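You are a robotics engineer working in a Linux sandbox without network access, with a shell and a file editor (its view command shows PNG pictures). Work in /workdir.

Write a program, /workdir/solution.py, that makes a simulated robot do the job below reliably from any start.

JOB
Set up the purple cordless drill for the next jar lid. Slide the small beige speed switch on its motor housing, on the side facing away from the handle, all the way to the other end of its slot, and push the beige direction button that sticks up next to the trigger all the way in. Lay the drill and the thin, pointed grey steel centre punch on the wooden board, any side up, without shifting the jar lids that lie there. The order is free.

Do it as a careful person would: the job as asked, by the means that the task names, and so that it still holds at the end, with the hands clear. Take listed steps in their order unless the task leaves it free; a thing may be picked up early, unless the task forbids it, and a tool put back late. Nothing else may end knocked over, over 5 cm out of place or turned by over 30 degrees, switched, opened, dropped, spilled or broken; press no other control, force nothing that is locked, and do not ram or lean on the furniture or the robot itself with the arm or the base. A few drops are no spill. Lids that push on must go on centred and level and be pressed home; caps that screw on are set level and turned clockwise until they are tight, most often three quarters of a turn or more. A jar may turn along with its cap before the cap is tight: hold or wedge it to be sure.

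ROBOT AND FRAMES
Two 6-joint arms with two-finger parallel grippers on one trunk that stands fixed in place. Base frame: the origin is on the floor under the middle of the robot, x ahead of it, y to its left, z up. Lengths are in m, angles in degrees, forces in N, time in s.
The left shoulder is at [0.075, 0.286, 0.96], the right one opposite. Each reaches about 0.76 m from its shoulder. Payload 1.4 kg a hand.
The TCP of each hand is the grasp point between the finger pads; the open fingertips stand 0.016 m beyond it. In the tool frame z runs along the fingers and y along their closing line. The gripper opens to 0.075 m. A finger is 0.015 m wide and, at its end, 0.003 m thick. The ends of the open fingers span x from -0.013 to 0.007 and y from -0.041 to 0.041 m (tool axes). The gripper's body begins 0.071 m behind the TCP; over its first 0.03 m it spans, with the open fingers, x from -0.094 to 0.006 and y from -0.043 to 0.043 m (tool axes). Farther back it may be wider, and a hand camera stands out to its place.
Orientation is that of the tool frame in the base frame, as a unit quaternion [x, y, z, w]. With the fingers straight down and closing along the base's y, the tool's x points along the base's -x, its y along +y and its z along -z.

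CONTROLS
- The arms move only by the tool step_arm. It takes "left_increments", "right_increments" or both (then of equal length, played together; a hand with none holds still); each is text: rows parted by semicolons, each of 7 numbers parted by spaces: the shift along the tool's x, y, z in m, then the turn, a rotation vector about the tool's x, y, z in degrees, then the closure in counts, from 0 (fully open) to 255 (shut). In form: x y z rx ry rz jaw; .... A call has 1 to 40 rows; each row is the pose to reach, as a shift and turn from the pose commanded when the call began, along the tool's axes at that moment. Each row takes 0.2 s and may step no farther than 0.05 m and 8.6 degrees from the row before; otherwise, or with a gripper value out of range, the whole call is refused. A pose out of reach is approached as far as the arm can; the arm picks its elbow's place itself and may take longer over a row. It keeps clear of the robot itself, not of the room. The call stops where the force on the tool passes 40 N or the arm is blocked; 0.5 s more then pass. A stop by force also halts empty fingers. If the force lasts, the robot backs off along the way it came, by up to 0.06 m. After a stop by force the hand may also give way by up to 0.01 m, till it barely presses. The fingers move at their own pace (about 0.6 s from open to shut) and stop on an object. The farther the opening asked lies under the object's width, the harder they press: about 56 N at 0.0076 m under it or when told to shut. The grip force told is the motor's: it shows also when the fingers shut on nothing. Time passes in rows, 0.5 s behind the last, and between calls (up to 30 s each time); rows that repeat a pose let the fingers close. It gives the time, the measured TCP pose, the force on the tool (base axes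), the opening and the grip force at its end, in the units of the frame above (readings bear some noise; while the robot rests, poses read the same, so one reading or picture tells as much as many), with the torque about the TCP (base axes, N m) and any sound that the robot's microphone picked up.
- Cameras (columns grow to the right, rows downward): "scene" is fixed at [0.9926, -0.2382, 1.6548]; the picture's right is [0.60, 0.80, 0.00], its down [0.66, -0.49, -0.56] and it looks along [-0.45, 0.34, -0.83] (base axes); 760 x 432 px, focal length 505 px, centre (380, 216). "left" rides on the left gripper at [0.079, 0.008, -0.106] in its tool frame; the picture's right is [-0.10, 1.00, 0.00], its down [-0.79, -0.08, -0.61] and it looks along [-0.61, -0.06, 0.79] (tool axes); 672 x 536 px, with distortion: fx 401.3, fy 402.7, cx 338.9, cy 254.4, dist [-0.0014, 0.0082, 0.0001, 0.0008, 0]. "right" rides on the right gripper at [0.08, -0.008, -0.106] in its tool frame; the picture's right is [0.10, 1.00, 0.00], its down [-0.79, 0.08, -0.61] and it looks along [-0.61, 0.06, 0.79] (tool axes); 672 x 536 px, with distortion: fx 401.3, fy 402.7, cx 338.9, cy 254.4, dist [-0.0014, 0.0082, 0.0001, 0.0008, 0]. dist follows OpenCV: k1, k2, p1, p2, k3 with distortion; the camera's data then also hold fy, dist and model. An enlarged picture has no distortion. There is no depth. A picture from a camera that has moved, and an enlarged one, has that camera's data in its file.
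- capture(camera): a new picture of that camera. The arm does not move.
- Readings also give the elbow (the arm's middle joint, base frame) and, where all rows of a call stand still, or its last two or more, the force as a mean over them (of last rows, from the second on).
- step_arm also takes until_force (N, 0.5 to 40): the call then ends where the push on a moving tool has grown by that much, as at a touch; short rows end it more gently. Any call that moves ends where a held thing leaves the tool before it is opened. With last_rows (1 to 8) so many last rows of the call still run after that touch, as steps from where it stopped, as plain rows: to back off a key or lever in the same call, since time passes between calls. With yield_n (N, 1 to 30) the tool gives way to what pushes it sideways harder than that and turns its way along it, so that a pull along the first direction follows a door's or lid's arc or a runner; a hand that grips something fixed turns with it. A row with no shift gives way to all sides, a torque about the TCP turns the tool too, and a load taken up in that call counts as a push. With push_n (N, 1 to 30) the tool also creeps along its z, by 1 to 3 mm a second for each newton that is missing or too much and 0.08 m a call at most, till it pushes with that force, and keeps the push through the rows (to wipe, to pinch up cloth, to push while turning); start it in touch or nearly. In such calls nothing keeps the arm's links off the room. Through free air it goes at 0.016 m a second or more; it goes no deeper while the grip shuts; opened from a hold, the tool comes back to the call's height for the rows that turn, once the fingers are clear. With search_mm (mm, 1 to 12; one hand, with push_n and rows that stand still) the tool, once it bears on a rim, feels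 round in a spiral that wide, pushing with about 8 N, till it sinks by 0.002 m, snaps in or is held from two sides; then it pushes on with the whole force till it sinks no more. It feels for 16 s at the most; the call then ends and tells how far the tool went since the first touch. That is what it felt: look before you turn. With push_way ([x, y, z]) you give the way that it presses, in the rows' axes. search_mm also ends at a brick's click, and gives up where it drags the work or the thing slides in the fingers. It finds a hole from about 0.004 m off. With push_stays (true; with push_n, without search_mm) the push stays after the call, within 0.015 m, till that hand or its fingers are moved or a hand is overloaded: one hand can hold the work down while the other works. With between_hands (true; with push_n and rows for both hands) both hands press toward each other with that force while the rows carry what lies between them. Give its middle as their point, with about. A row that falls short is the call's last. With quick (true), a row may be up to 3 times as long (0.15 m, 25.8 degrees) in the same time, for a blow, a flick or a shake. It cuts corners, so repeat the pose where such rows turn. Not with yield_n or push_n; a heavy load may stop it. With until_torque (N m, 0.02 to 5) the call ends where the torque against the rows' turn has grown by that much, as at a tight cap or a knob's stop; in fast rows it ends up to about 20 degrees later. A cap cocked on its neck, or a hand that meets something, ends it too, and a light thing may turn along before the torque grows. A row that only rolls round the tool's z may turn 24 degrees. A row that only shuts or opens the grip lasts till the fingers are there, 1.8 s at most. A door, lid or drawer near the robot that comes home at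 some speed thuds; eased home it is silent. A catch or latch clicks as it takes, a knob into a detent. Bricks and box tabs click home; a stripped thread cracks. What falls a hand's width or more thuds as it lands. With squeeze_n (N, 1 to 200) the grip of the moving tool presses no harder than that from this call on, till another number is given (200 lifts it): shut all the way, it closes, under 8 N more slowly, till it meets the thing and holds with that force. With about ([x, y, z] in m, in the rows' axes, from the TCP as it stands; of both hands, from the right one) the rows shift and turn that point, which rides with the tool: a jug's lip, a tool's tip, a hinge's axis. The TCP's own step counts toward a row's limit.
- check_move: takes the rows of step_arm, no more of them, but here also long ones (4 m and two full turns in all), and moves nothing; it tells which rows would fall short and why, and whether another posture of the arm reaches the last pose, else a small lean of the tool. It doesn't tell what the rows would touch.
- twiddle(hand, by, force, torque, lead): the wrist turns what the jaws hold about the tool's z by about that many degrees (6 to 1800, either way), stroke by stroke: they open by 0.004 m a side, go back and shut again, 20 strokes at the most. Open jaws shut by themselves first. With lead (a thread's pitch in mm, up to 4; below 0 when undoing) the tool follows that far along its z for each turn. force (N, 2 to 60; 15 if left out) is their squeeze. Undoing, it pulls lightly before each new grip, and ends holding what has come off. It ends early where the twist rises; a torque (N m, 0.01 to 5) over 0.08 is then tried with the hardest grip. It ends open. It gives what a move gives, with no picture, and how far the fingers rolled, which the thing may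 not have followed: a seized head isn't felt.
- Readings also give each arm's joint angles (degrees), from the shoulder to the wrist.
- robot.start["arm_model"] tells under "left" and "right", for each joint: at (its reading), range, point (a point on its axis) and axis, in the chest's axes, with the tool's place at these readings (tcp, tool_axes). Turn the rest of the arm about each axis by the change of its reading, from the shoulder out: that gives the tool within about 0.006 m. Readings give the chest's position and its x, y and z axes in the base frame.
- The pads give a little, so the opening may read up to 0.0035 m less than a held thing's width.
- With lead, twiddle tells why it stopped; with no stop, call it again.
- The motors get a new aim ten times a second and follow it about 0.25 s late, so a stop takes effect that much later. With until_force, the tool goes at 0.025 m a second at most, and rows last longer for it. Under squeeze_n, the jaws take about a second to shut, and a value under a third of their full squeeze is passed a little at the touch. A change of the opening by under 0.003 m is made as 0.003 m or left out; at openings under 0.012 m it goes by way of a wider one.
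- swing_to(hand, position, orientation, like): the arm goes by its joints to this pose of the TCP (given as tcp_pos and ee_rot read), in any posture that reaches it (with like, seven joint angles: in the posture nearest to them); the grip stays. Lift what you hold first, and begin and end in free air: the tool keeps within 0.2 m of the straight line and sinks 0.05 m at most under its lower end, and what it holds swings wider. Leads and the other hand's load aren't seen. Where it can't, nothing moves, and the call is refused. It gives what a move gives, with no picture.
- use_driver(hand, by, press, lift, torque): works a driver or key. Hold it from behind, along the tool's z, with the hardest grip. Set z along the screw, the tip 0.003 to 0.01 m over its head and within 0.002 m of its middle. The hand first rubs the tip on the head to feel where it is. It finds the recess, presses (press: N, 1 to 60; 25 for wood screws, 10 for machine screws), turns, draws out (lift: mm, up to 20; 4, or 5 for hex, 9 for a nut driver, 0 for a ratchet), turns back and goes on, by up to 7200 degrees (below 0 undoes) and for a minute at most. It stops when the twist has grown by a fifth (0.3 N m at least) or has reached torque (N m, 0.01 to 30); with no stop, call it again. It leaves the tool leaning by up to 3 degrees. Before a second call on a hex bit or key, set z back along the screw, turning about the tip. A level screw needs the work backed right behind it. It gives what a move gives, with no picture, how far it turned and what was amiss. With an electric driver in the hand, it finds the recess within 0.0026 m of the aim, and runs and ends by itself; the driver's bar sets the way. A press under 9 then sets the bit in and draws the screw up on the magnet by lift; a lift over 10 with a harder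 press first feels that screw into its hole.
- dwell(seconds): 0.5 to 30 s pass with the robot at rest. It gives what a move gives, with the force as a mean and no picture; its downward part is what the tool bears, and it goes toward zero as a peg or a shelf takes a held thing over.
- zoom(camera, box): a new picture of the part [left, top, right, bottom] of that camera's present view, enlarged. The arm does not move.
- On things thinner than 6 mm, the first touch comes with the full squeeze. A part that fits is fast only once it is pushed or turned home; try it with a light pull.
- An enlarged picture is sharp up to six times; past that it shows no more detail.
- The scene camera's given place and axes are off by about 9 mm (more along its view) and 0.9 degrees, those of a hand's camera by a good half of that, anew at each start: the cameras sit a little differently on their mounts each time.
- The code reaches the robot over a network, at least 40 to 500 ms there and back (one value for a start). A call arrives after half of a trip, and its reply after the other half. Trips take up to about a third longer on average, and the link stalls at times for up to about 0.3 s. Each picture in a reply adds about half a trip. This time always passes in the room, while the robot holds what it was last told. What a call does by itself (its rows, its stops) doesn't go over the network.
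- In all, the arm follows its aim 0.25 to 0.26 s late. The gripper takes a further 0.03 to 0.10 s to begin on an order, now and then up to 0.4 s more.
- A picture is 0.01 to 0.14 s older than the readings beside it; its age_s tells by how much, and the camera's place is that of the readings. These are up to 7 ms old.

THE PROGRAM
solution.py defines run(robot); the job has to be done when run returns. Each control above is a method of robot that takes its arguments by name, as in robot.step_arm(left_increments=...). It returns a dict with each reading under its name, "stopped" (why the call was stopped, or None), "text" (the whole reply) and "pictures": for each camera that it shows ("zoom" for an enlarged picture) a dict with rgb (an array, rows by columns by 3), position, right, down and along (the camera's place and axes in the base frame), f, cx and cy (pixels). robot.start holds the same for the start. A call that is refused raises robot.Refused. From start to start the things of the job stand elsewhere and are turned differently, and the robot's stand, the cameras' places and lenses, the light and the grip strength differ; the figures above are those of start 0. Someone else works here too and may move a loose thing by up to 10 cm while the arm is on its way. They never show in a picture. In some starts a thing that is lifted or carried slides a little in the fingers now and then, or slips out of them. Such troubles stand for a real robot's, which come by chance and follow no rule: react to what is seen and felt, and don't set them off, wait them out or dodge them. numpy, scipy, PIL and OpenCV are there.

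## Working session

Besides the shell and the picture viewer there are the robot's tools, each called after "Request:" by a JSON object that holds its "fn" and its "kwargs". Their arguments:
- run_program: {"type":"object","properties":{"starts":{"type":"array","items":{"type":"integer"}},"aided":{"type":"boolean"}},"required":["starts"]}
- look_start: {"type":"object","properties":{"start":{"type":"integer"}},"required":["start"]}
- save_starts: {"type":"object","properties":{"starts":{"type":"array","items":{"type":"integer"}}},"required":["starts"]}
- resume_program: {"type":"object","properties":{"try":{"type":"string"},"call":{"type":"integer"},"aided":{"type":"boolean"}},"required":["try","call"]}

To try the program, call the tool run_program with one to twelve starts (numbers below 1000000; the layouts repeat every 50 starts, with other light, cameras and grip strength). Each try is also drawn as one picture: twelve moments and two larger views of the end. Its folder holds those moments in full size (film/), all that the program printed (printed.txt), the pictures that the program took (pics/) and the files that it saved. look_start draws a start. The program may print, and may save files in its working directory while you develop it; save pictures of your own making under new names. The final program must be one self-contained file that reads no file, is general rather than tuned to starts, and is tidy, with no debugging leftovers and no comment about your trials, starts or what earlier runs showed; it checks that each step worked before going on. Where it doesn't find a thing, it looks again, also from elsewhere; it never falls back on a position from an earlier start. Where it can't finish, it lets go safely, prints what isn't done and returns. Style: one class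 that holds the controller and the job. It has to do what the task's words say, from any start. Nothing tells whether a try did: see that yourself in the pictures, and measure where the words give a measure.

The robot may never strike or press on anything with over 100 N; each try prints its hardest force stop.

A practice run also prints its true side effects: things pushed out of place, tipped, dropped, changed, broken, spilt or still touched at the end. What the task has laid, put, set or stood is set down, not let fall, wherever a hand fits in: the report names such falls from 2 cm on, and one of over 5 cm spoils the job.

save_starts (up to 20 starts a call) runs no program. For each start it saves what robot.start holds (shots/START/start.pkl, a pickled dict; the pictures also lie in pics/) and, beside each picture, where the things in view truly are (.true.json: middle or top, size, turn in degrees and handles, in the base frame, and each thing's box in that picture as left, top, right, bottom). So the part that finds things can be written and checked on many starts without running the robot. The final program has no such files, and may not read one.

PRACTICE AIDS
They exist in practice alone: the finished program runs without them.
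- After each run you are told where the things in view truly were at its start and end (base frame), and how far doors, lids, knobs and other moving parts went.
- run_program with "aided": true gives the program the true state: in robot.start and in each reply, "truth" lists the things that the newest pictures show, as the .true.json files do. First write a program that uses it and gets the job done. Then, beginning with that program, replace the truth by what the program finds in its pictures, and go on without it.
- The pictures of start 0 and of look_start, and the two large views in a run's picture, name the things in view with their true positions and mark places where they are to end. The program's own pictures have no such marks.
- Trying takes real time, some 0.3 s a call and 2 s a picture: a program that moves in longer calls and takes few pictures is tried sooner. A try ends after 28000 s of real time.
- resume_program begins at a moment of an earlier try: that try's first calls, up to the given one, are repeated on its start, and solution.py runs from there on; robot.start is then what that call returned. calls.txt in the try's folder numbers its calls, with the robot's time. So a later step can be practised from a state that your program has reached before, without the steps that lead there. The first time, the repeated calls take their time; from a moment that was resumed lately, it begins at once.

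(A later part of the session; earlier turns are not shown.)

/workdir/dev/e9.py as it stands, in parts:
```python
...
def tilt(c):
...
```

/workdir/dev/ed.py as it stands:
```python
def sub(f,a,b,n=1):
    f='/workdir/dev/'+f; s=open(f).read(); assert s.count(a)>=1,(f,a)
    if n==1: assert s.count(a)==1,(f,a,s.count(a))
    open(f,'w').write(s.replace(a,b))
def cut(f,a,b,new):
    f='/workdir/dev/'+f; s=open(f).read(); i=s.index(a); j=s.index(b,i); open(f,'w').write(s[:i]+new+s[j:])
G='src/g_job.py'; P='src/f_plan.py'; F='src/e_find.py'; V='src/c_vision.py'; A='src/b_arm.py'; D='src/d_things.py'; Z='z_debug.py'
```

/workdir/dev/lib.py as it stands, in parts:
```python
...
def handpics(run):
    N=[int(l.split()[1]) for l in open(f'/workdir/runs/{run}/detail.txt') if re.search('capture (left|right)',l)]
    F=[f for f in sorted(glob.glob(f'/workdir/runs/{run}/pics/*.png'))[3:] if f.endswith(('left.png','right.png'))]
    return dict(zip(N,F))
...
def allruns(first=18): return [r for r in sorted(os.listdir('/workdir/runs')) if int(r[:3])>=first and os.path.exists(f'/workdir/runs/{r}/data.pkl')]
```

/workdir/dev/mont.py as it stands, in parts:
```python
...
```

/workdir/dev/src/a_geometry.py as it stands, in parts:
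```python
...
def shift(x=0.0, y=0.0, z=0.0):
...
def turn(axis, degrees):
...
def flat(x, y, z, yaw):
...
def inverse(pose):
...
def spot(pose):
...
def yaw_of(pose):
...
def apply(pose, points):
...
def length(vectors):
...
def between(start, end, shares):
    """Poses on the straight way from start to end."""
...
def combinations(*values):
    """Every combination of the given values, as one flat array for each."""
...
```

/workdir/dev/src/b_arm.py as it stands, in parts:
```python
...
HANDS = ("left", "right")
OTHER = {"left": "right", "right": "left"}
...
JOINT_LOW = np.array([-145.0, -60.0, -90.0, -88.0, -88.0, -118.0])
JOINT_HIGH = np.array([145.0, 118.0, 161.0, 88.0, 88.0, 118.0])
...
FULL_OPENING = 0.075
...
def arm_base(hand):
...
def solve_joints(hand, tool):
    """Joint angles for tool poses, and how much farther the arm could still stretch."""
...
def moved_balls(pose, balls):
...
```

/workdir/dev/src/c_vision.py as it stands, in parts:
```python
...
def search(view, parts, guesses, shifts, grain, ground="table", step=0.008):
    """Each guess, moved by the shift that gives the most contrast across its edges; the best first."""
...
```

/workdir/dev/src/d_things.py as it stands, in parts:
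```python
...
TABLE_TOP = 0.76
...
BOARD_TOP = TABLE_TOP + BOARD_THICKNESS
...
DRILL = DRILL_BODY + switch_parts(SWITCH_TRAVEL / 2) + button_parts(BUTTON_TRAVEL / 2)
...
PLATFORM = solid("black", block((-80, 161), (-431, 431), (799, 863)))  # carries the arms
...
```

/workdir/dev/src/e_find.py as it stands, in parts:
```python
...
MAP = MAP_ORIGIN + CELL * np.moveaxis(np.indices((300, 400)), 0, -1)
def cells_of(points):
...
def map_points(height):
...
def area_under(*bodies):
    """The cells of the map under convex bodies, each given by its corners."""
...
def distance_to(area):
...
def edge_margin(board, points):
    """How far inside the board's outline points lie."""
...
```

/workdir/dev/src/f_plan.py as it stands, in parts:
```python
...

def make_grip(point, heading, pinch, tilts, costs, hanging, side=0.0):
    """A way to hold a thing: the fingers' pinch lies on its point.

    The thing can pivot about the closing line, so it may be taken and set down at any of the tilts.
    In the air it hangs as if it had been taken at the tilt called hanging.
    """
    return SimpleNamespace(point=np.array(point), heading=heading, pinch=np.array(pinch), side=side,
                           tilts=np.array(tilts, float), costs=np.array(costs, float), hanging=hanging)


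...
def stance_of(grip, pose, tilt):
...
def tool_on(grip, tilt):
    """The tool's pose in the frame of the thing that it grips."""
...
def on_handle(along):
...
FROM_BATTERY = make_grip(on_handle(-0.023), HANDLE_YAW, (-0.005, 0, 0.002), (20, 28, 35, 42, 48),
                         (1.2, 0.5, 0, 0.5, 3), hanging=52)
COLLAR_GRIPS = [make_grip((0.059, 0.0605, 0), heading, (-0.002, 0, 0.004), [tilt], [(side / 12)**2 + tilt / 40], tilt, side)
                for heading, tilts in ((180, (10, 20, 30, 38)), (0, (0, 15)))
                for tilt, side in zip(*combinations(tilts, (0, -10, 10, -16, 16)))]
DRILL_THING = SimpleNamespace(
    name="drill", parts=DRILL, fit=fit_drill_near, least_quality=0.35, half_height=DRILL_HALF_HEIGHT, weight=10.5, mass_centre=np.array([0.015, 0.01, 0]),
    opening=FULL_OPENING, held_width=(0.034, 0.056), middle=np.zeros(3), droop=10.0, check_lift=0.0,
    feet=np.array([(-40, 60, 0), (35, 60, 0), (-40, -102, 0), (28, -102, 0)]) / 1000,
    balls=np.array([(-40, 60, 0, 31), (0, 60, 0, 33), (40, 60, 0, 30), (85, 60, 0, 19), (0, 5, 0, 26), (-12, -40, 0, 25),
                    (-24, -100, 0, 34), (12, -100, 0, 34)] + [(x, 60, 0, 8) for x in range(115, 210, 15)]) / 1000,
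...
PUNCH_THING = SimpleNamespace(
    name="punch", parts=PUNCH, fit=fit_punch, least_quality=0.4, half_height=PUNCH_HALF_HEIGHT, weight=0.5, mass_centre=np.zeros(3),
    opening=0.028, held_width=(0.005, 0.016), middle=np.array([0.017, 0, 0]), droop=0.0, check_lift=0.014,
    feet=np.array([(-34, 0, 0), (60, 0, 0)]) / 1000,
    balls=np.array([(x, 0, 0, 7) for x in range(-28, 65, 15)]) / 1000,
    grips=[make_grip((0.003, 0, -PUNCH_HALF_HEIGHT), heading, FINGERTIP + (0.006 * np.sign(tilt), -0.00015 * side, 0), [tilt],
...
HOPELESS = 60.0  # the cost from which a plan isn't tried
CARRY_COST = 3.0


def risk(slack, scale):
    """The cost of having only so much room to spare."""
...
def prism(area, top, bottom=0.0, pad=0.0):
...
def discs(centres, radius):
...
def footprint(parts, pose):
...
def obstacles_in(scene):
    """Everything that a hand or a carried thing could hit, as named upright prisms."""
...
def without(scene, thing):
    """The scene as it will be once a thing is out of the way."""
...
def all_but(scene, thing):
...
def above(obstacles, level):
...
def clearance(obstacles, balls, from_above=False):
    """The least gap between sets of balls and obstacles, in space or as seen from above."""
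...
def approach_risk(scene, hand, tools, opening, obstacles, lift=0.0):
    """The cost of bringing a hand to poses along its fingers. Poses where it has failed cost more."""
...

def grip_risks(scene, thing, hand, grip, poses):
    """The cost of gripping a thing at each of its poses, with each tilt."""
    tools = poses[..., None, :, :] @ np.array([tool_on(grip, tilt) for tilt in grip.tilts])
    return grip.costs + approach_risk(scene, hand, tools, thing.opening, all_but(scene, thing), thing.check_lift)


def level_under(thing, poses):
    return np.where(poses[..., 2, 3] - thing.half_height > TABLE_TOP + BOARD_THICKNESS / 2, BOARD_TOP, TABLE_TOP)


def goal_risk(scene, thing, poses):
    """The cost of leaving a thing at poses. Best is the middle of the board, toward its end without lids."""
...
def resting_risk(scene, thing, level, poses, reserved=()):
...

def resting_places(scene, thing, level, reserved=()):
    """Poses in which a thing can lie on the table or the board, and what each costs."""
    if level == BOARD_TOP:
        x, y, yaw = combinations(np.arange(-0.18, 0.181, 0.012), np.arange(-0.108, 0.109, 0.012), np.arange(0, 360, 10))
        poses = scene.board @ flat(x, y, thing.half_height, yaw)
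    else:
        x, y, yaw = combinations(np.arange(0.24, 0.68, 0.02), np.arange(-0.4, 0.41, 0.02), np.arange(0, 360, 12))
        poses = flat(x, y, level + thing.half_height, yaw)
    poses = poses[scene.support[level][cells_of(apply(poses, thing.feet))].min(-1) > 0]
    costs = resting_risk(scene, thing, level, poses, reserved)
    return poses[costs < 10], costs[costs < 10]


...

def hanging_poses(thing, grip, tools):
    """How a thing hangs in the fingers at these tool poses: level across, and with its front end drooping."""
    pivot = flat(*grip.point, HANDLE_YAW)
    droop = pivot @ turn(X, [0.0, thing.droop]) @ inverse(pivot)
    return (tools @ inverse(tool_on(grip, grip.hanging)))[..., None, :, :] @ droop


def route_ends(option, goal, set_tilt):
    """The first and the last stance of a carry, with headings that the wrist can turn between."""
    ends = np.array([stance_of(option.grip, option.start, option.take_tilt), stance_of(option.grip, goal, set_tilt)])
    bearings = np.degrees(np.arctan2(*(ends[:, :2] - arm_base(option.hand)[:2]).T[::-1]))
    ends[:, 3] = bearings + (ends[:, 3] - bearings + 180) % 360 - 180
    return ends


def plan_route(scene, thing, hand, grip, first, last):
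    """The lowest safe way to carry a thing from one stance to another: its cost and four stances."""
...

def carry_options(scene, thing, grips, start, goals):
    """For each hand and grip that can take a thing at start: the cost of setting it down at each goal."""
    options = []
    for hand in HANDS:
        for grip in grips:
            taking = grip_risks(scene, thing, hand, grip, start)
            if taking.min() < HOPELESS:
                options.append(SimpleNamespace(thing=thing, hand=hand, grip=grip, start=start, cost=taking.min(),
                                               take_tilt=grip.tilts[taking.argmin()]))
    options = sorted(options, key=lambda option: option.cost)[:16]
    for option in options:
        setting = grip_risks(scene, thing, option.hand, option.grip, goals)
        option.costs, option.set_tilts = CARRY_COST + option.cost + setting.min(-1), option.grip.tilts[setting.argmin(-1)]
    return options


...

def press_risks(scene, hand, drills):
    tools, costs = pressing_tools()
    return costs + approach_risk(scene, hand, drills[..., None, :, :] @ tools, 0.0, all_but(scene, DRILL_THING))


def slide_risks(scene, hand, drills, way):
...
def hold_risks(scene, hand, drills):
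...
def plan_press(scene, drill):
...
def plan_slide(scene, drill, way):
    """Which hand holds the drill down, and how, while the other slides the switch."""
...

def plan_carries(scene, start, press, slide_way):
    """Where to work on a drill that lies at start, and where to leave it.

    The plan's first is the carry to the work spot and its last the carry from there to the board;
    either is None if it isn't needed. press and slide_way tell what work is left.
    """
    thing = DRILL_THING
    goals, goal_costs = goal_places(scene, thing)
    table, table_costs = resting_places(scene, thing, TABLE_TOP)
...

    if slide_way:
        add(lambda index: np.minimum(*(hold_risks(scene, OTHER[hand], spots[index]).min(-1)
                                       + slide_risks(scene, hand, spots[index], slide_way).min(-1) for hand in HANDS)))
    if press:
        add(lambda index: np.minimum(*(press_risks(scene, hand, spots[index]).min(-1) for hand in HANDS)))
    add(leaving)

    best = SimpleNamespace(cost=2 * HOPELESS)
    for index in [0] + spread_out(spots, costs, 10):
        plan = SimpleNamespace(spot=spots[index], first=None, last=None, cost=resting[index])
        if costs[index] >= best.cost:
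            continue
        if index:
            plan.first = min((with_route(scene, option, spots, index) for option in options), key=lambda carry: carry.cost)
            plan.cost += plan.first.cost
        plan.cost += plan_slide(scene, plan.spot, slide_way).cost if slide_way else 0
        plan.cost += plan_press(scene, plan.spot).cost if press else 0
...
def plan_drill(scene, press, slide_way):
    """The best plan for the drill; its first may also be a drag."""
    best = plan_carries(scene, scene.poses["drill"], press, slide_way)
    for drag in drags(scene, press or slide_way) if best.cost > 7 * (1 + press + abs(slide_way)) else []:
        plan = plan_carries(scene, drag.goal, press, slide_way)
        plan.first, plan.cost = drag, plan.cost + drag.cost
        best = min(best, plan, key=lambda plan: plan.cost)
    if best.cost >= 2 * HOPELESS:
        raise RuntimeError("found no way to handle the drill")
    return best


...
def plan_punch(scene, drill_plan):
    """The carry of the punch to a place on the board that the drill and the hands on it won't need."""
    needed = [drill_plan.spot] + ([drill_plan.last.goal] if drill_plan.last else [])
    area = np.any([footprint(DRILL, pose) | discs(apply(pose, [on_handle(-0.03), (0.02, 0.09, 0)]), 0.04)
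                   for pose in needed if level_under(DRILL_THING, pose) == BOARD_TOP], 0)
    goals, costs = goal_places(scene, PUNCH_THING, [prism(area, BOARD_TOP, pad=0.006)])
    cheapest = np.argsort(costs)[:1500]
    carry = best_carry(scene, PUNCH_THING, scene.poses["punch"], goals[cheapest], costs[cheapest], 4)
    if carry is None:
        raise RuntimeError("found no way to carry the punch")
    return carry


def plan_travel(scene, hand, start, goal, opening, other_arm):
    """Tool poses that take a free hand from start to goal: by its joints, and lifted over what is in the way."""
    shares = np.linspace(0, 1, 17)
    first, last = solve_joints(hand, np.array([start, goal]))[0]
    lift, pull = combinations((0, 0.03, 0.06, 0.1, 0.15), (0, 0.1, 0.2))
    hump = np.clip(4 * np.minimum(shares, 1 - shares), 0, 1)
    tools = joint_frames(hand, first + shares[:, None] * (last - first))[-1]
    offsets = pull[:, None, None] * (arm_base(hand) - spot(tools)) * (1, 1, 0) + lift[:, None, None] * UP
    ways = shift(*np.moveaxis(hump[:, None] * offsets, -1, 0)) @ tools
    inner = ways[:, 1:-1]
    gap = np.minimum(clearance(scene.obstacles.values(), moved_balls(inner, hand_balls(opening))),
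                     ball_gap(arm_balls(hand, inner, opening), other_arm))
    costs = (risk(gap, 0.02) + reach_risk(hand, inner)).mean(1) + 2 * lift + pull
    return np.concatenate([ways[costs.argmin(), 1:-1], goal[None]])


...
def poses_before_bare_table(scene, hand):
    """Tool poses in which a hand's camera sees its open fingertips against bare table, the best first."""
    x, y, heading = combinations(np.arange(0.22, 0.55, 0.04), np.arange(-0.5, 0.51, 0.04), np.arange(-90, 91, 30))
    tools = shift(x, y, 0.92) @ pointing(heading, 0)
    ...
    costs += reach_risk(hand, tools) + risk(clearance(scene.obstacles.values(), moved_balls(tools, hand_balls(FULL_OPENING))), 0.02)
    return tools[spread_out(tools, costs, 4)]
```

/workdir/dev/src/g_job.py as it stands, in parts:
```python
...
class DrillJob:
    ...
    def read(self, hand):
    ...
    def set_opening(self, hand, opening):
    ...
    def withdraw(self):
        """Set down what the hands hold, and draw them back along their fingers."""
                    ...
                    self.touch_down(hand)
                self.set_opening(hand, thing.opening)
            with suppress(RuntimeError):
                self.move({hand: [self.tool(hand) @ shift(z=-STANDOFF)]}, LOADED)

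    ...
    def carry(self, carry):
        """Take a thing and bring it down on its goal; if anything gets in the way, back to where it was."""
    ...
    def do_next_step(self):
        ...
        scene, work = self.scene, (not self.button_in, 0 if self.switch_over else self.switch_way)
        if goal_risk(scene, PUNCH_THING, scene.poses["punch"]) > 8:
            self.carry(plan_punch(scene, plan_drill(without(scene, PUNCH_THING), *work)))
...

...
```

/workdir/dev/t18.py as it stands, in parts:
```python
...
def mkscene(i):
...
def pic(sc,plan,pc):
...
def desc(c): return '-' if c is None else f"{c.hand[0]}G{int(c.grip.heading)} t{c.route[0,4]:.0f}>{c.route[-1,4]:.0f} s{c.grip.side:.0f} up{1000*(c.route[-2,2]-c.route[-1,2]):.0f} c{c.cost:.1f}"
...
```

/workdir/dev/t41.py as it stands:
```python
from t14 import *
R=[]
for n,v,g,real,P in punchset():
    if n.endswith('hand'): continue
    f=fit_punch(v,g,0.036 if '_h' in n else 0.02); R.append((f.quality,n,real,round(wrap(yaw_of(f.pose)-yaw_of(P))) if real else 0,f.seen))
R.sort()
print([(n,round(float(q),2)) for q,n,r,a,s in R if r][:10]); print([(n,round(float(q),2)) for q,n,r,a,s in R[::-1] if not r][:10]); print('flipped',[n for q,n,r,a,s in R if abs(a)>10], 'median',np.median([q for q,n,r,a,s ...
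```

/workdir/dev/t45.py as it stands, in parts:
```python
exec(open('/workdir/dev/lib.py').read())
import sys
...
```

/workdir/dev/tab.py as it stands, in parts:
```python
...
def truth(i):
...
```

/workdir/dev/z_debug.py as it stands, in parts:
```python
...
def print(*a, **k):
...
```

```bash
cd /workdir/dev && sed -i 's/else 0.02);/else 0.02,(0,180));/' t41.py && python3 t41.py | cut -c1-300; git init -q . 2>/dev/null; git add src z_debug.py lib.py >/dev/null 2>&1; git commit -qm wip >/dev/null 2>&1; cat t18.py all18.sh; python3 -c "
import cv2,numpy as np
ims=[cv2.imread('/workdir/runs/024_start26/map%s.png'%k)[20:280,20:380] for k in ('011','218')]
cv2.imwrite('/workdir/view/a.png',cv2.resize(np.hstack(ims),None,fx=2,fy=2,interpolation=0))"
```

```text
[('019_19_z079', 0.56), ('019_19_z102', 0.58), ('019_19_z010', 0.58), ('019_40_h13', 0.62), ('019_4_h85', 0.64), ('015_4_zcen', 0.65), ('019_4_h82', 0.67), ('019_4_z156', 0.67), ('019_4_z195', 0.67), ('019_4_z227', 0.68)]
[('019_4_h349', 0.46), ('019_4_z162', 0.43), ('019_1_z006', 0.41), ('018_21_z054', 0.39), ('019_4_z006', 0.39), ('018_21_z229', 0.38), ('015_1_zcha', 0.35), ('019_4_z229', 0.35), ('019_19_z008', 0.33), ('019_4_z158', 0.31)]
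flipped [] median 0.7683647266843806
from t14 import *
def mkscene(i):
    T=truth(i); b=T['pine backing board']; B=flat(*b['centre'][:2],BOARD_TOP,b['yaw']); D=tpose(T['cordless drill']); D[2,3]=0.793
    P=tpose(T['centre punch'])@shift(x=0.017)@turn(Z,180)
    sq=abs(T['cordless drill']['yaw']-90)<1
    # table from the drill: edge 0.155 beyond its centre on the switch side
    local=(MAP-spot(D)[:2])@D[:2,:2]; table=local[...,1]<0.155
    m=[t for n,t in T.items() if n=='chalk marker']; clutter=np.zeros_like(table)
    for n,t in T.items():
        if ('marker' in n or 'sticker' in n) and 'size' in t:
            h=np.array(t['size'][:2])*500; clutter|=footprint([solid('black',block((-h[0],h[0]),(-h[1],h[1]),(0,5)))],flat(*t['centre'],t.get('yaw',0)))
    sc=SimpleNamespace(board=B,lids=list(apply(B,[[.065,-.041,0],[.157,.063,0]])),poses={'drill':D,'punch':P},clutter=clutter,failures={h:[] for h in HANDS})
    sc.support={TABLE_TOP:distance_to(~table)-0.03,BOARD_TOP:edge_margin(B,map_points(BOARD_TOP))-0.008}
    sc.obstacles=obstacles_in(sc); sc.table=table
    return sc
def pic(sc,plan,pc):
    im=np.full(MAP.shape[:2]+(3,),60,np.uint8); im[sc.table]=220; im[sc.clutter]=(255,120,120); im[footprint(BOARD,sc.board)]=(170,120,60); im[discs(sc.lids,LID_RADIUS)]=255; im[area_under(PLATFORM.corners)]=0
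    im[footprint(DRILL,sc.poses['drill'])]=(150,150,150); im[footprint(PUNCH,sc.poses['punch'])]=0
    if plan:
        if plan.first: im[footprint(DRILL,plan.first.goal)]=(0,200,200)
        im[footprint(DRILL,plan.spot)]=(0,120,255)
        if plan.last: im[footprint(DRILL,plan.last.goal)]=(130,0,200)
    if pc: im[footprint(PUNCH,pc.goal)]=(0,200,0)
    return np.ascontiguousarray(im[40:280,60:340][::-1,::-1])
def desc(c): return '-' if c is None else f"{c.hand[0]}G{int(c.grip.heading)} t{c.route[0,4]:.0f}>{c.route[-1,4]:.0f} s{c.grip.side:.0f} up{1000*(c.route[-2,2]-c.route[-1,2]):.0f} c{c.cost:.1f}"
if __name__=='__main__':
  for i in map(int,sys.argv[1:]):
    sc=mkscene(i); t0=time.time(); keep=sc.obstacles.pop('punch'); plan=pc=None
    try:
        plan=plan_drill(sc,True,-1); t1=time.time(); sc.obstacles['punch']=keep
        sl=plan_slide(sc,plan.spot,-1); pr=plan_press(sc,plan.spot)
        print(i,f'{plan.cost:.1f}','|',desc(plan.first),'| W',spot(plan.spot)[:2].round(2),round(yaw_of(plan.spot)),f'| sl {sl.hand[0]}{sl.index} {sl.cost:.1f} pr {pr.cost:.1f} |',desc(plan.last),end=' ')
        pc=plan_punch(sc,plan); print('| P',desc(pc),f'| {t1-t0:.0f}s {time.time()-t1:.0f}s',flush=True)
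    except RuntimeError as e: print(i,e,flush=True)
    cv2.imwrite(f'/tmp/plan{i}.png',pic(sc,plan,pc)[...,::-1])
python3 t18.py $(seq 0 2 49) > /tmp/p_even.txt 2>&1 & python3 t18.py $(seq 1 2 49) > /tmp/p_odd.txt 2>&1; wait; cat /tmp/p_even.txt /tmp/p_odd.txt | sort -n
```

View /workdir/view/a.png

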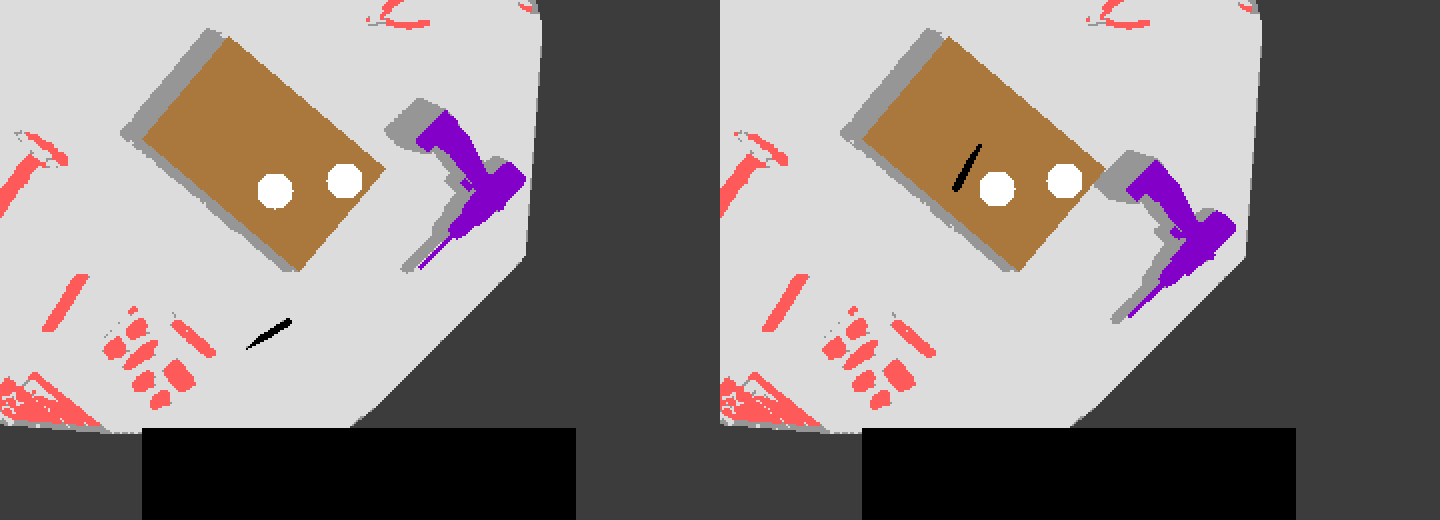

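```bash
cd /workdir/dev && cat > t46.py <<'E'
from t18 import *
def runscene(run,k):
    im=cv2.imread(f'/workdir/runs/{run}/map{k:03d}.png')[::-1,::-1]
    maps=sorted(int(f[-7:-4]) for f in glob.glob(f'/workdir/runs/{run}/map*.png'))
    l=[l for l in open(f'/workdir/runs/{run}/detail.txt') if l.startswith('SURVEY')][maps.index(k)]
    S={n:flat(*np.array(p)/1000,y) for n,p,y in eval(l[7:l.index(' lids')])}
    table=(im!=60).any(2)&~area_under(PLATFORM.corners); lab,n=ndimage.label((im==255).all(2))
    sc=SimpleNamespace(board=S['B'],lids=[np.r_[MAP[lab==i+1].mean(0),BOARD_TOP] for i in range(n)],poses={'drill':S['drill'],'punch':S['punch']},clutter=(im==(90,90,255)).all(2),failures={h:[] for h in HANDS})
    sc.support={TABLE_TOP:distance_to(~table)-0.03,BOARD_TOP:edge_margin(sc.board,map_points(BOARD_TOP))-0.008}
    sc.obstacles=obstacles_in(sc); sc.table=table; return sc
if __name__=='__main__':
  ims=[]
  for k in map(int,sys.argv[2:]):
    sc=runscene(sys.argv[1],k); plan=plan_drill(without(sc,PUNCH_THING),True,-1); pc=plan_punch(sc,plan)
    print(k,f'{plan.cost:.1f}','|',desc(plan.first),'| W',spot(plan.spot)[:2].round(2),round(yaw_of(plan.spot)),desc(plan.last),plan.last and goal_risk(sc,DRILL_THING,plan.last.goal),'| P',desc(pc),goal_risk(sc,PUNCH_THING,pc.goal),goal_risk(sc,PUNCH_THING,sc.poses['punch']))
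    ims.append(pic(sc,plan,pc))
  cv2.imwrite('/workdir/view/a.png',cv2.resize(np.hstack(ims),None,fx=2,fy=2,interpolation=0)[...,::-1])
E
python3 t46.py 024_start26 11 125 184
```

```text
11 30.4 | rG180 t30>30 s0 up0 c6.6 | W [ 0.44 -0.08] 180 lG78 t35>48 s0 up54 c14.7 0.011633204748348653 | P lG180 t0>0 s-12 up66 c20.2 5.627153200073638 inf
125 30.4 | rG180 t30>30 s0 up0 c6.5 | W [ 0.44 -0.08] 180 lG78 t35>48 s0 up54 c14.7 0.011633204748348653 | P lG0 t0>0 s12 up90 c22.8 5.627153200073638 6.034194191471353
184 24.0 | rG-102 t20>10 s0 up90 c7.6 | W [ 0.44 -0.08] 180 lG78 t35>48 s0 up54 c14.7 0.011633204748348653 | P lG0 t38>38 s12 up54 c16.4 0.03172364238006124 9.116318423541074
```

View /workdir/view/a.png

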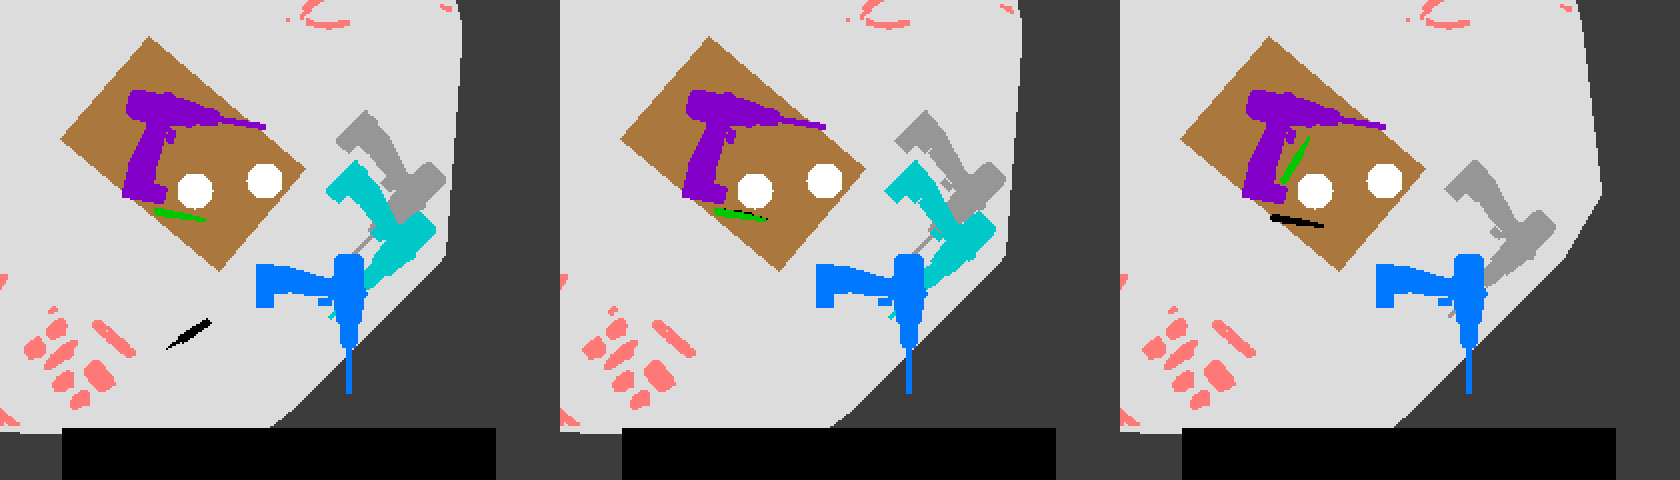

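```bash
cd /workdir/dev && cat > t47.py <<'E'
exec(open('/workdir/dev/lib.py').read())
import sys
for kind in ('punch','drill'):
  print(kind)
  for run in allruns(int(sys.argv[1])):
    L=open(f'/workdir/runs/{run}/detail.txt').read().split('\n'); o=[]
    for i,l in enumerate(L):
        if l.startswith('== '+kind) and ' up0 ' not in L[i+1]:
            g=np.array(re.search(r'to \[(.*?)\] (\S+)',L[i+1])[1].split(),float); gy=float(L[i+1].split()[-1])
            j=next((j for j in range(i+1,len(L)) if L[j].startswith(('SURVEY','== Trouble'))),None)
            if j is None or 'Trouble' in L[j]: continue
            s={n:(p,y) for n,p,y in eval(L[j][7:L[j].index(' lids')])}[kind]
            e=[np.array(re.search(r'err \[(.*?)\]',L[k+1])[1].split(),int)[:2] for k in range(i,j) if L[k].startswith('  bear')]
            o.append(f"{(np.array(s[0])-g)[:2].astype(int)}{(s[1]-gy+180)%360-180:.0f} e{e[-1]}")
    if o: print(' ',run[2:3]+run[9:],*o,sep=' | ')
E
python3 t47.py 23
```

```text
punch
  | 31 | [-10  -2]-1 e[ 1 -1]
  | 332 | [-2 -6]-1 e[ 0 -1]
  | 34 | [ 1 -6]5 e[ 0 -2]
  | 37 | [-13   0]-1 e[ 0 -1]
  | 419 | [-2 11]-2 e[0 3]
  | 425 | [ 4 -8]-4 e[ 1 -1]
  | 426 | [ -1 -10]-2 e[ 0 -2] | [ 1 -3]0 e[-2 -1] | [-16  18]1 e[0 2]
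  | 43 | [9 6]0 e[ 1 -2]
  | 434 | [ 2 -3]-1 e[-1  1]
  | 437 | [-10   4]5 e[ 1 -2]
  | 441 | [-9  6]1 e[-1  1]
drill
  | 31 | [-5 -8]-3 e[-2  3] | [-13  -8]-4 e[-3 -4]
  | 332 | [0 8]-2 e[-2  5] | [-19 -13]-3 e[-8  1]
  | 34 | [-12   4]-2 e[-5  1] | [-12  14]4 e[-7  4]
  | 37 | [ 2 -8]2 e[-2  1] | [-14  16]0 e[-7 10]
  | 419 | [ -9 -15]-6 e[-14 -15] | [-26   3]-3 e[-14   0]
  | 425 | [-3  7]-4 e[0 3] | [ -9 -11]-4 e[-8 -2]
  | 43 | [-6 11]-5 e[-2  2] | [-12   9]0 e[-3  3]
  | 434 | [-9 15]-5 e[-3  6] | [-22  14]0 e[-9  8]
  | 437 | [-15  -6]-1 e[-1  5] | [-19  -6]1 e[-13  -4]
  | 441 | [ 3 13]-1 e[0 6] | [-13   8]0 e[-4  0]
```

```bash
cd /workdir/dev && python3 - <<'E'
from ed import *
sub(P,'''def make_grip(point, heading, pinch, tilts, costs, hanging, side=0.0):''','''def make_grip(point, heading, pinch, tilts, costs, hanging, side=0.0, creep=0.0):''')
sub(P,'''    In the air it hangs as if it had been taken at the tilt called hanging.
''','''    In the air it hangs as if it had been taken at the tilt called hanging, and as it is set
    down it swings back by creep.
''')
sub(P,'''costs=np.array(costs, float), hanging=hanging)''','''costs=np.array(costs, float), hanging=hanging,
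                           overshoot=turn(Z, heading) @ shift(x=creep) @ turn(Z, -heading))''')
sub(P,'hanging=52)','hanging=52, creep=0.014)')
sub(P,'stance_of(option.grip, goal, set_tilt)])','''
                     stance_of(option.grip, goal @ option.grip.overshoot, set_tilt)])''')
sub(P,'option.take_tilt), \n','option.take_tilt),\n')
sub(P,'option.hand, option.grip, goals)\n','option.hand, option.grip, goals @ option.grip.overshoot)\n')
sub(P,'''    if best.cost >= 2 * HOPELESS:
        raise RuntimeError("found no way to handle the drill")
''','')
sub(P,'''    best = SimpleNamespace(cost=2 * HOPELESS)
''','''    best = SimpleNamespace(spot=start, first=None, last=None, cost=NO_WAY)
''')
sub(P,'CARRY_COST = 3.0\n','NO_WAY = 2 * HOPELESS  # the same for a whole chain of steps\nCARRY_COST = 3.0\n')
sub(P,'''    area = np.any([footprint(DRILL, pose) | discs(apply(pose, [on_handle(-0.03), (0.02, 0.09, 0)]), 0.04)
                   for pose in needed if level_under(DRILL_THING, pose) == BOARD_TOP], 0)
''','''    area = discs([], 0)
    for pose in needed:
        if level_under(DRILL_THING, pose) == BOARD_TOP:
            area |= footprint(DRILL, pose) | discs(apply(pose, [on_handle(-0.03), (0.02, 0.09, 0)]), 0.04)
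''')
cut(G,'        if goal_risk(scene, PUNCH_THING, scene.poses["punch"]) > 8:','        if plan.first:','''        plan = plan_drill(scene, *work) if goal_risk(scene, PUNCH_THING, scene.poses["punch"]) < 12 else None
        if plan is None or plan.cost > HOPELESS / 2:
            unhindered = plan_drill(without(scene, PUNCH_THING), *work)
            if plan is None or unhindered.cost < plan.cost - 20:
                self.carry(plan_punch(scene, unhindered))
                return True
        if plan.cost >= NO_WAY:
            raise RuntimeError("found no way to handle the drill")
''')
E
sed -i 's/    try:\n        plan/XX/' t18.py; python3 t18.py 23 26; python3 -c "
import cv2,numpy as np
a=cv2.resize(cv2.imread('/tmp/plan23.png'),None,fx=2,fy=2,interpolation=0); b=cv2.imread('/workdir/shots/23/pics/000_scene.png'); b=cv2.resize(b,None,fx=480/432,fy=480/432)
cv2.imwrite('/workdir/view/a.jpg',np.hstack([a,b]))
from tab import truth
T=truth(23); print({k:(T[k]['centre'] if 'centre' in T[k] else T[k].get('top'),T[k].get('yaw')) for k in T if k in ('cordless drill','centre punch','pine backing board','backing board')})"
```

```text
23 120.0 | - | W [ 0.41 -0.19] 90 | sl l1 213.7 pr 0.1 | - 23 found no way to carry the punch
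26 52.7 | rG180 t30>30 s0 up0 c6.3 | W [ 0.42 -0.04] -168 | sl r0 1.3 pr 0.3 | lG78 t35>48 s0 up42 c36.2 26 found no way to carry the punch
{'cordless drill': ([0.412, -0.188, 0.793], 90.0), 'backing board': ([0.734, 0.053, 0.793], 179.0), 'centre punch': ([0.491, 0.295, 0.765], 123.0), 'pine backing board': ([0.684, 0.053, 0.776], 179.0)}
```

View /workdir/view/a.jpg

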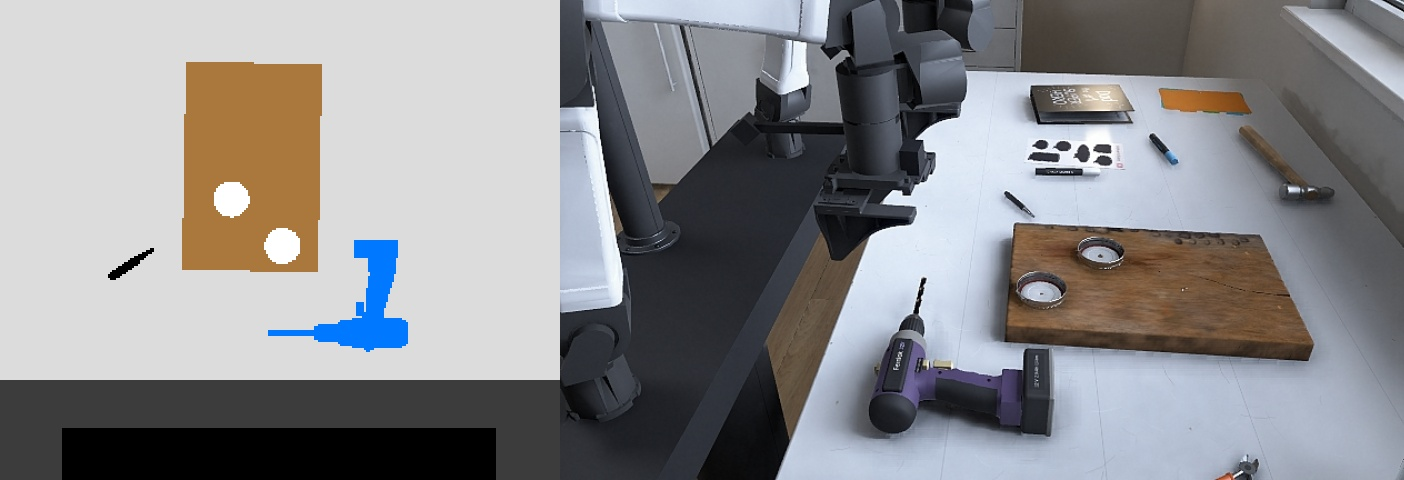

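```bash
cd /workdir/dev && cat > t48.py <<'E'
from t18 import *
th=DRILL_THING
if len(sys.argv)>3: th.feet=np.array([(-30,60,0),(35,60,0),(0,-97,0)])/1000
sc=without(mkscene(int(sys.argv[1])),PUNCH_THING)
x, y, yaw = combinations(np.arange(-0.18, 0.181, 0.006), np.arange(-0.108, 0.109, 0.006), np.arange(0, 360, 5))
P=sc.board@flat(x,y,.033,yaw)
sup=sc.support[BOARD_TOP][cells_of(apply(P,th.feet))].min(-1); P=P[sup>-0.02]; sup=sup[sup>-0.02]
gap=clearance(above(all_but(sc,th),BOARD_TOP),moved_balls(P,th.balls),True); k=gap>-0.008; P,sup,gap=P[k],sup[k],gap[k]
zone=((0.13,0.11)-np.abs(apply(inverse(sc.board)@P,np.zeros(3))[:,:2]+(0.05,0))).min(-1)
for h in HANDS:
  for g in th.grips:
    for t in g.tilts[-2:]:
        T=P@shift(*(spot(g.overshoot)*float(sys.argv[2])))@tool_on(g,t); J,st=solve_joints(h,T); room=np.minimum(J-JOINT_LOW,JOINT_HIGH-J).min(-1)
        s=np.min([sup+0.008,gap+0.008,st*1.5,zone,room/300],0); i=s.argmax()
        if s[i]>-0.01: print(h,g.heading,t,'slack %.0f'%(1000*s[i]),spot(P[i])[:2].round(3),round(yaw_of(P[i])),'sup %.0f gap %.0f stretch %.0f zone %.0f room %.0f'%(1000*sup[i],1000*gap[i],1000*st[i],1000*zone[i],room[i]))
E
for a in "23 1" "23 1 f" "26 1" "26 1 f"; do echo $a; python3 t48.py $a; done
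```

```text
23 1
left -102.0 30.0 slack -5 [0.608 0.156] 94 sup -13 gap -8 stretch 16 zone 2 room 45
left -102.0 38.0 slack -5 [0.608 0.156] 94 sup -13 gap -8 stretch 49 zone 2 room 62
left 78.0 42.0 slack 2 [0.656 0.144] -91 sup -6 gap -6 stretch 57 zone 20 room 64
left 78.0 48.0 slack 2 [0.656 0.144] -91 sup -6 gap -6 stretch 80 zone 20 room 67
right 78.0 48.0 slack 0 [0.677 0.017] -46 sup -0 gap -8 stretch 2 zone 74 room 39
23 1 f
left -102.0 30.0 slack 1 [0.614 0.156] 94 sup -7 gap -7 stretch 10 zone 8 room 43
left -102.0 38.0 slack 1 [0.614 0.156] 94 sup -7 gap -7 stretch 43 zone 8 room 61
left 78.0 42.0 slack 13 [0.668 0.149] -106 sup 5 gap 6 stretch 41 zone 14 room 59
left 78.0 48.0 slack 13 [0.668 0.149] -106 sup 5 gap 6 stretch 63 zone 14 room 63
right 78.0 42.0 slack 1 [ 0.665 -0.007] -46 sup -5 gap -7 stretch 1 zone 50 room 39
right 78.0 48.0 slack 11 [ 0.683 -0.007] -51 sup 4 gap 3 stretch 8 zone 50 room 44
26 1
left -102.0 30.0 slack -4 [0.587 0.195] 140 sup -12 gap -8 stretch 24 zone 8 room 38
left -102.0 38.0 slack 1 [0.664 0.232] 70 sup -7 gap -5 stretch 2 zone 44 room 42
left 78.0 42.0 slack 4 [0.72  0.233] -100 sup -4 gap 3 stretch 3 zone 86 room 42
left 78.0 48.0 slack 12 [0.725 0.22 ] -110 sup 6 gap 4 stretch 8 zone 98 room 45
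26 1 f
left -102.0 30.0 slack 0 [0.587 0.195] 145 sup -6 gap -8 stretch 20 zone 8 room 34
left -102.0 38.0 slack 1 [0.664 0.232] 70 sup -7 gap -5 stretch 2 zone 44 room 42
left 78.0 42.0 slack 20 [0.708 0.321] -55 sup 12 gap 14 stretch 17 zone 20 room 51
left 78.0 48.0 slack 27 [0.734 0.306] -70 sup 19 gap 22 stretch 21 zone 50 room 51
```

```bash
cd /workdir/dev && python3 - <<'E'
from ed import *
sub(P,'feet=np.array([(-40, 60, 0), (35, 60, 0), (-40, -102, 0), (28, -102, 0)]) / 1000,','feet=np.array([(-30, 60, 0), (35, 60, 0), (0, -97, 0)]) / 1000,')
cut(P,'def grip_risks(','def level_under','''def grip_risks(scene, thing, hand, grip, poses, opening=None):
    """The cost of gripping a thing at each of its poses, with each tilt."""
    tools = poses[..., None, :, :] @ np.array([tool_on(grip, tilt) for tilt in grip.tilts])
    return grip.costs + approach_risk(scene, hand, tools, opening or thing.opening, all_but(scene, thing), thing.check_lift)


''')
cut(P,'def resting_places(','def hanging_poses','''def make_places(poses, costs):
    return SimpleNamespace(poses=poses, costs=costs, setting={})


def resting_places(scene, thing, level, grain, reserved=()):
    """Poses in which a thing can lie on the table or the board, and what each costs."""
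    yaws = np.arange(0, 360, 3 + 450 * grain)
    if level == BOARD_TOP:
        x, y, yaw = combinations(np.arange(-0.18, 0.18, grain), np.arange(-0.12, 0.12, grain), yaws)
        poses = scene.board @ flat(x, y, thing.half_height, yaw)
    else:
        x, y, yaw = combinations(np.arange(0.24, 0.68, grain), np.arange(-0.4, 0.41, grain), yaws)
        poses = flat(x, y, level + thing.half_height, yaw)
    poses = poses[scene.support[level][cells_of(apply(poses, thing.feet))].min(-1) > 0]
    poses = poses[np.any([length(spot(poses) - arm_base(hand)) < 0.75 for hand in HANDS], 0)]
    costs = resting_risk(scene, thing, level, poses, reserved)
    return poses[costs < 10], costs[costs < 10]


def goal_places(scene, thing, grain, reserved=()):
    poses, costs = resting_places(scene, thing, BOARD_TOP, grain, reserved)
    costs = costs + goal_risk(scene, thing, poses)
    return make_places(poses[costs < 25], costs[costs < 25])


def setting_risks(scene, thing, hand, grip, places):
    """The cost of setting a thing down at each place with a grip, and the best tilt for it."""
    if (hand, id(grip)) not in places.setting:
        risks = grip_risks(scene, thing, hand, grip, places.poses @ grip.overshoot, thing.release)
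        places.setting[hand, id(grip)] = places.costs + risks.min(-1), grip.tilts[risks.argmin(-1)]
    return places.setting[hand, id(grip)]


''')
cut(P,'def carry_options(','def press_risks','''def carry_options(scene, thing, grips, start, places):
    """For each hand and grip that can take a thing at start: the cost of bringing it to each place."""
    options = []
    for hand in HANDS:
        for grip in grips:
            taking = grip_risks(scene, thing, hand, grip, start)
            if taking.min() < HOPELESS:
                options.append(SimpleNamespace(thing=thing, hand=hand, grip=grip, start=start, goals=places.poses,
                                               cost=taking.min(), take_tilt=grip.tilts[taking.argmin()]))
    options = sorted(options, key=lambda option: option.cost)[:24]
    for option in options:
        setting, option.set_tilts = setting_risks(scene, thing, option.hand, option.grip, places)
        option.costs = CARRY_COST + option.cost + setting
    return options


def make_carry(option, index, route, load, cost):
    return SimpleNamespace(thing=option.thing, hand=option.hand, grip=option.grip, goal=option.goals[index],
                           route=route, load=load, cost=option.costs[index] + cost)


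def with_route(scene, option, index):
    """The whole carry of an option to one of its goals."""
    cost, route = plan_route(scene, option.thing, option.hand, option.grip, *route_ends(option, index))
    return make_carry(option, index, route, option.thing.weight, cost)


def best_carry(scene, thing, start, places, tries):
    """The best carry of a thing to any of the places; None if there is none."""
    ranked = [(option.costs[index], option, index) for option in carry_options(scene, thing, thing.grips, start, places)
              for index in spread_out(places.poses, option.costs, tries, 0.03)]
    best = SimpleNamespace(cost=HOPELESS)
    for least, option, index in sorted(ranked, key=lambda item: item[0])[:2 * tries]:
        if least < best.cost:
            best = min(best, with_route(scene, option, index), key=lambda carry: carry.cost)
    return best if best.cost < HOPELESS else None


''')
cut(P,'def route_ends(','    bearings = ','''def route_ends(option, index):
    """The first and the last stance of a carry, with headings that the wrist can turn between."""
    ends = np.array([stance_of(option.grip, option.start, option.take_tilt),
                     stance_of(option.grip, option.goals[index] @ option.grip.overshoot, option.set_tilts[index])])
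''')
cut(P,'def plan_carries(','def plan_travel','''def work_spots(scene, goals, press, slide_way):
    """The places where the drill can be worked on, each costed with that work and the way on to a goal."""
    thing = DRILL_THING
    poses, costs = (np.concatenate(both) for both in zip(*(resting_places(scene, thing, level, 0.02)
                                                           for level in (TABLE_TOP, BOARD_TOP))))

    def sliding(drills):
        return np.min([hold_risks(scene, OTHER[hand], drills).min(-1) + slide_risks(scene, hand, drills, slide_way).min(-1)
                       for hand in HANDS], 0)

    def leaving(drills):
        ways = [CARRY_COST + grip_risks(scene, thing, hand, grip, drills).min(-1)
                + setting_risks(scene, thing, hand, grip, goals)[0].min(initial=np.inf)
                for hand in HANDS for grip in thing.grips]
        return np.min(ways + [goal_risk(scene, thing, drills)], 0)

    def pressing(drills):
        return np.min([press_risks(scene, hand, drills).min(-1) for hand in HANDS], 0)

    resting = costs
    for work in [sliding] * abs(slide_way) + [leaving] + [pressing] * press:
        costs = costs + work(poses)
        kept = costs < min(costs.min(initial=np.inf) + 12, NO_WAY)
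        poses, costs, resting = poses[kept], costs[kept], resting[kept]
    spots = make_places(poses, resting)
    spots.work = costs - resting
    return spots


def plan_carries(scene, start, spots, goals, press, slide_way):
    """Where to work on a drill that lies at start, and where to leave it.

    The plan's first is the carry to the work spot and its last the carry from there to the board;
    either is None if it isn't needed. press and slide_way tell what work is left.
    """
    options = carry_options(scene, DRILL_THING, DRILL_THING.grips, start, spots)
    costs = np.min([option.costs for option in options] + [np.full(len(spots.poses), np.inf)], 0) + spots.work
    best = SimpleNamespace(spot=start, first=None, last=None, cost=NO_WAY)
    for index in [None] + spread_out(spots.poses, costs, 10, 0.06):
        plan = SimpleNamespace(spot=start, first=None, last=None, cost=0.0)
        if index is not None:
            if costs[index] >= best.cost:
                break
            plan.first = min((with_route(scene, option, index) for option in options), key=lambda carry: carry.cost)
            plan.spot, plan.cost = plan.first.goal, plan.first.cost
        plan.cost += plan_slide(scene, plan.spot, slide_way).cost if slide_way else 0
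        plan.cost += plan_press(scene, plan.spot).cost if press else 0
        last, staying = best_carry(scene, DRILL_THING, plan.spot, goals, 3), goal_risk(scene, DRILL_THING, plan.spot)
        if last is not None and last.cost < staying:
            plan.last = last
        plan.cost += plan.last.cost if plan.last else staying
        best = min(best, plan, key=lambda plan: plan.cost)
    return best


def drags(scene, work_left):
    """A few short drags of the drill by its collar, to where it is easier to take or better to leave."""
    thing, start = DRILL_THING, scene.poses["drill"]
    level, collar = float(level_under(thing, start)), shift(*COLLAR_GRIPS[0].point)
    x, y, yaw = combinations(np.arange(-0.1, 0.101, 0.02), np.arange(-0.1, 0.101, 0.02), np.arange(-45, 46, 15))
    shares = np.linspace(0, 1, 5)[:, None]
    ways = shift(shares * x, shares * y) @ start @ collar @ turn(Z, shares * yaw) @ inverse(collar)
    resting = resting_risk(scene, thing, level, ways)
    ends = make_places(ways[-1], 10 * np.hypot(x, y) + np.abs(yaw) / 30 + np.maximum(resting.max(0) - resting[0], resting[-1]))
    taking = np.min([grip_risks(scene, thing, hand, grip, ends.poses).min(-1) for hand in HANDS for grip in thing.grips], 0)
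    after = np.minimum(CARRY_COST + 2 * taking, np.inf if work_left else goal_risk(scene, thing, ends.poses))
    options = carry_options(scene, thing, COLLAR_GRIPS, start, ends)
    found = []
    for index in spread_out(ends.poses, after + np.min([option.costs for option in options], 0), 3, 0.06) if options else []:
        option = min(options, key=lambda option: option.costs[index])
        found.append(make_carry(option, index, route_ends(option, index).repeat(2, 0), 0.0, 0.0))
    return found


def plan_drill(scene, press, slide_way):
    """The best plan for the drill; its first may also be a drag."""
    goals = goal_places(scene, DRILL_THING, 0.007)
    spots = work_spots(scene, goals, press, slide_way)
    best = plan_carries(scene, scene.poses["drill"], spots, goals, press, slide_way)
    for drag in drags(scene, press or slide_way) if best.cost > 7 * (1 + press + abs(slide_way)) else []:
        plan = plan_carries(scene, drag.goal, spots, goals, press, slide_way)
        plan.first, plan.cost = drag, plan.cost + drag.cost
        best = min(best, plan, key=lambda plan: plan.cost)
    return best


def spread_out(poses, costs, count, apart):
    """The indices of the cheapest poses that differ from one another."""
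    marks = np.concatenate([spot(poses), apply(poses, (0.15, 0, 0))], -1)
    costs, chosen = costs.copy(), []
    while len(chosen) < count and np.isfinite(costs.min(initial=np.inf)):
        chosen.append(costs.argmin())
        costs[length(marks - marks[chosen[-1]]) < 0.7 * apart] = np.inf
    return chosen


def plan_punch(scene, drill_plan):
    """The carry of the punch to a place on the board that the drill and the hands on it won't need."""
    area = discs([], 0)
    for pose in [drill_plan.spot] + ([drill_plan.last.goal] if drill_plan.last else []):
        if level_under(DRILL_THING, pose) == BOARD_TOP:
            area |= footprint(DRILL, pose) | discs(apply(pose, [on_handle(-0.03), (0.02, 0.09, 0)]), 0.04)
    goals = goal_places(scene, PUNCH_THING, 0.012, [prism(area, BOARD_TOP, pad=0.006)])
    farness = np.min([length(spot(goals.poses) - arm_base(hand)) for hand in HANDS], 0)
    likely = np.argsort(goals.costs + risk(0.7 - farness, 0.03))[:1500]
    carry = best_carry(scene, PUNCH_THING, scene.poses["punch"], make_places(goals.poses[likely], goals.costs[likely]), 4)
    if carry is None:
        raise RuntimeError("found no way to carry the punch")
    return carry


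''')
sub(P,'spread_out(tools, costs, 4)','spread_out(tools, costs, 4, 0.06)')
sub(P,'opening=FULL_OPENING, held_width','opening=FULL_OPENING, release=0.062, held_width')
sub(P,'opening=0.028, held_width','opening=0.028, release=0.024, held_width')
sub(G,'''                self.set_opening(hand, thing.opening)
''','''                self.set_opening(hand, min(max(thing.release, self.readings[hand + "_width"] + 0.016), FULL_OPENING))
''')
E
time python3 t18.py 23 26 4 1
```

```text
23 27.5 | rG-102 t10>10 s0 up66 c7.8 | W [ 0.4  -0.12] 180 | sl r0 1.4 pr 0.1 | lG78 t35>42 s0 up54 c18.1 | P lG0 t38>38 s0 up66 c13.2 | 6s 0s
26 29.3 | rG180 t30>30 s0 up0 c6.3 | W [ 0.42 -0.04] -168 | sl r0 1.3 pr 0.3 | lG78 t35>42 s0 up66 c12.9 | P lG180 t38>38 s0 up54 c16.6 | 4s 0s
4 23.5 | rG180 t38>38 s0 up0 c7.4 | W [0.38 0.06] -156 | sl r0 1.3 pr 0.2 | lG78 t35>35 s0 up66 c5.2 | P lG0 t38>38 s0 up66 c10.0 | 4s 0s
1 17.8 | rG-102 t30>10 s0 up102 c8.3 | W [0.36 0.  ] -144 | sl r3 2.6 pr 0.2 | lG78 t35>35 s0 up102 c6.6 | P lG180 t0>0 s-12 up42 c10.5 | 3s 0s
real	0m18.391s
user	0m17.905s
sys	0m0.452s
```

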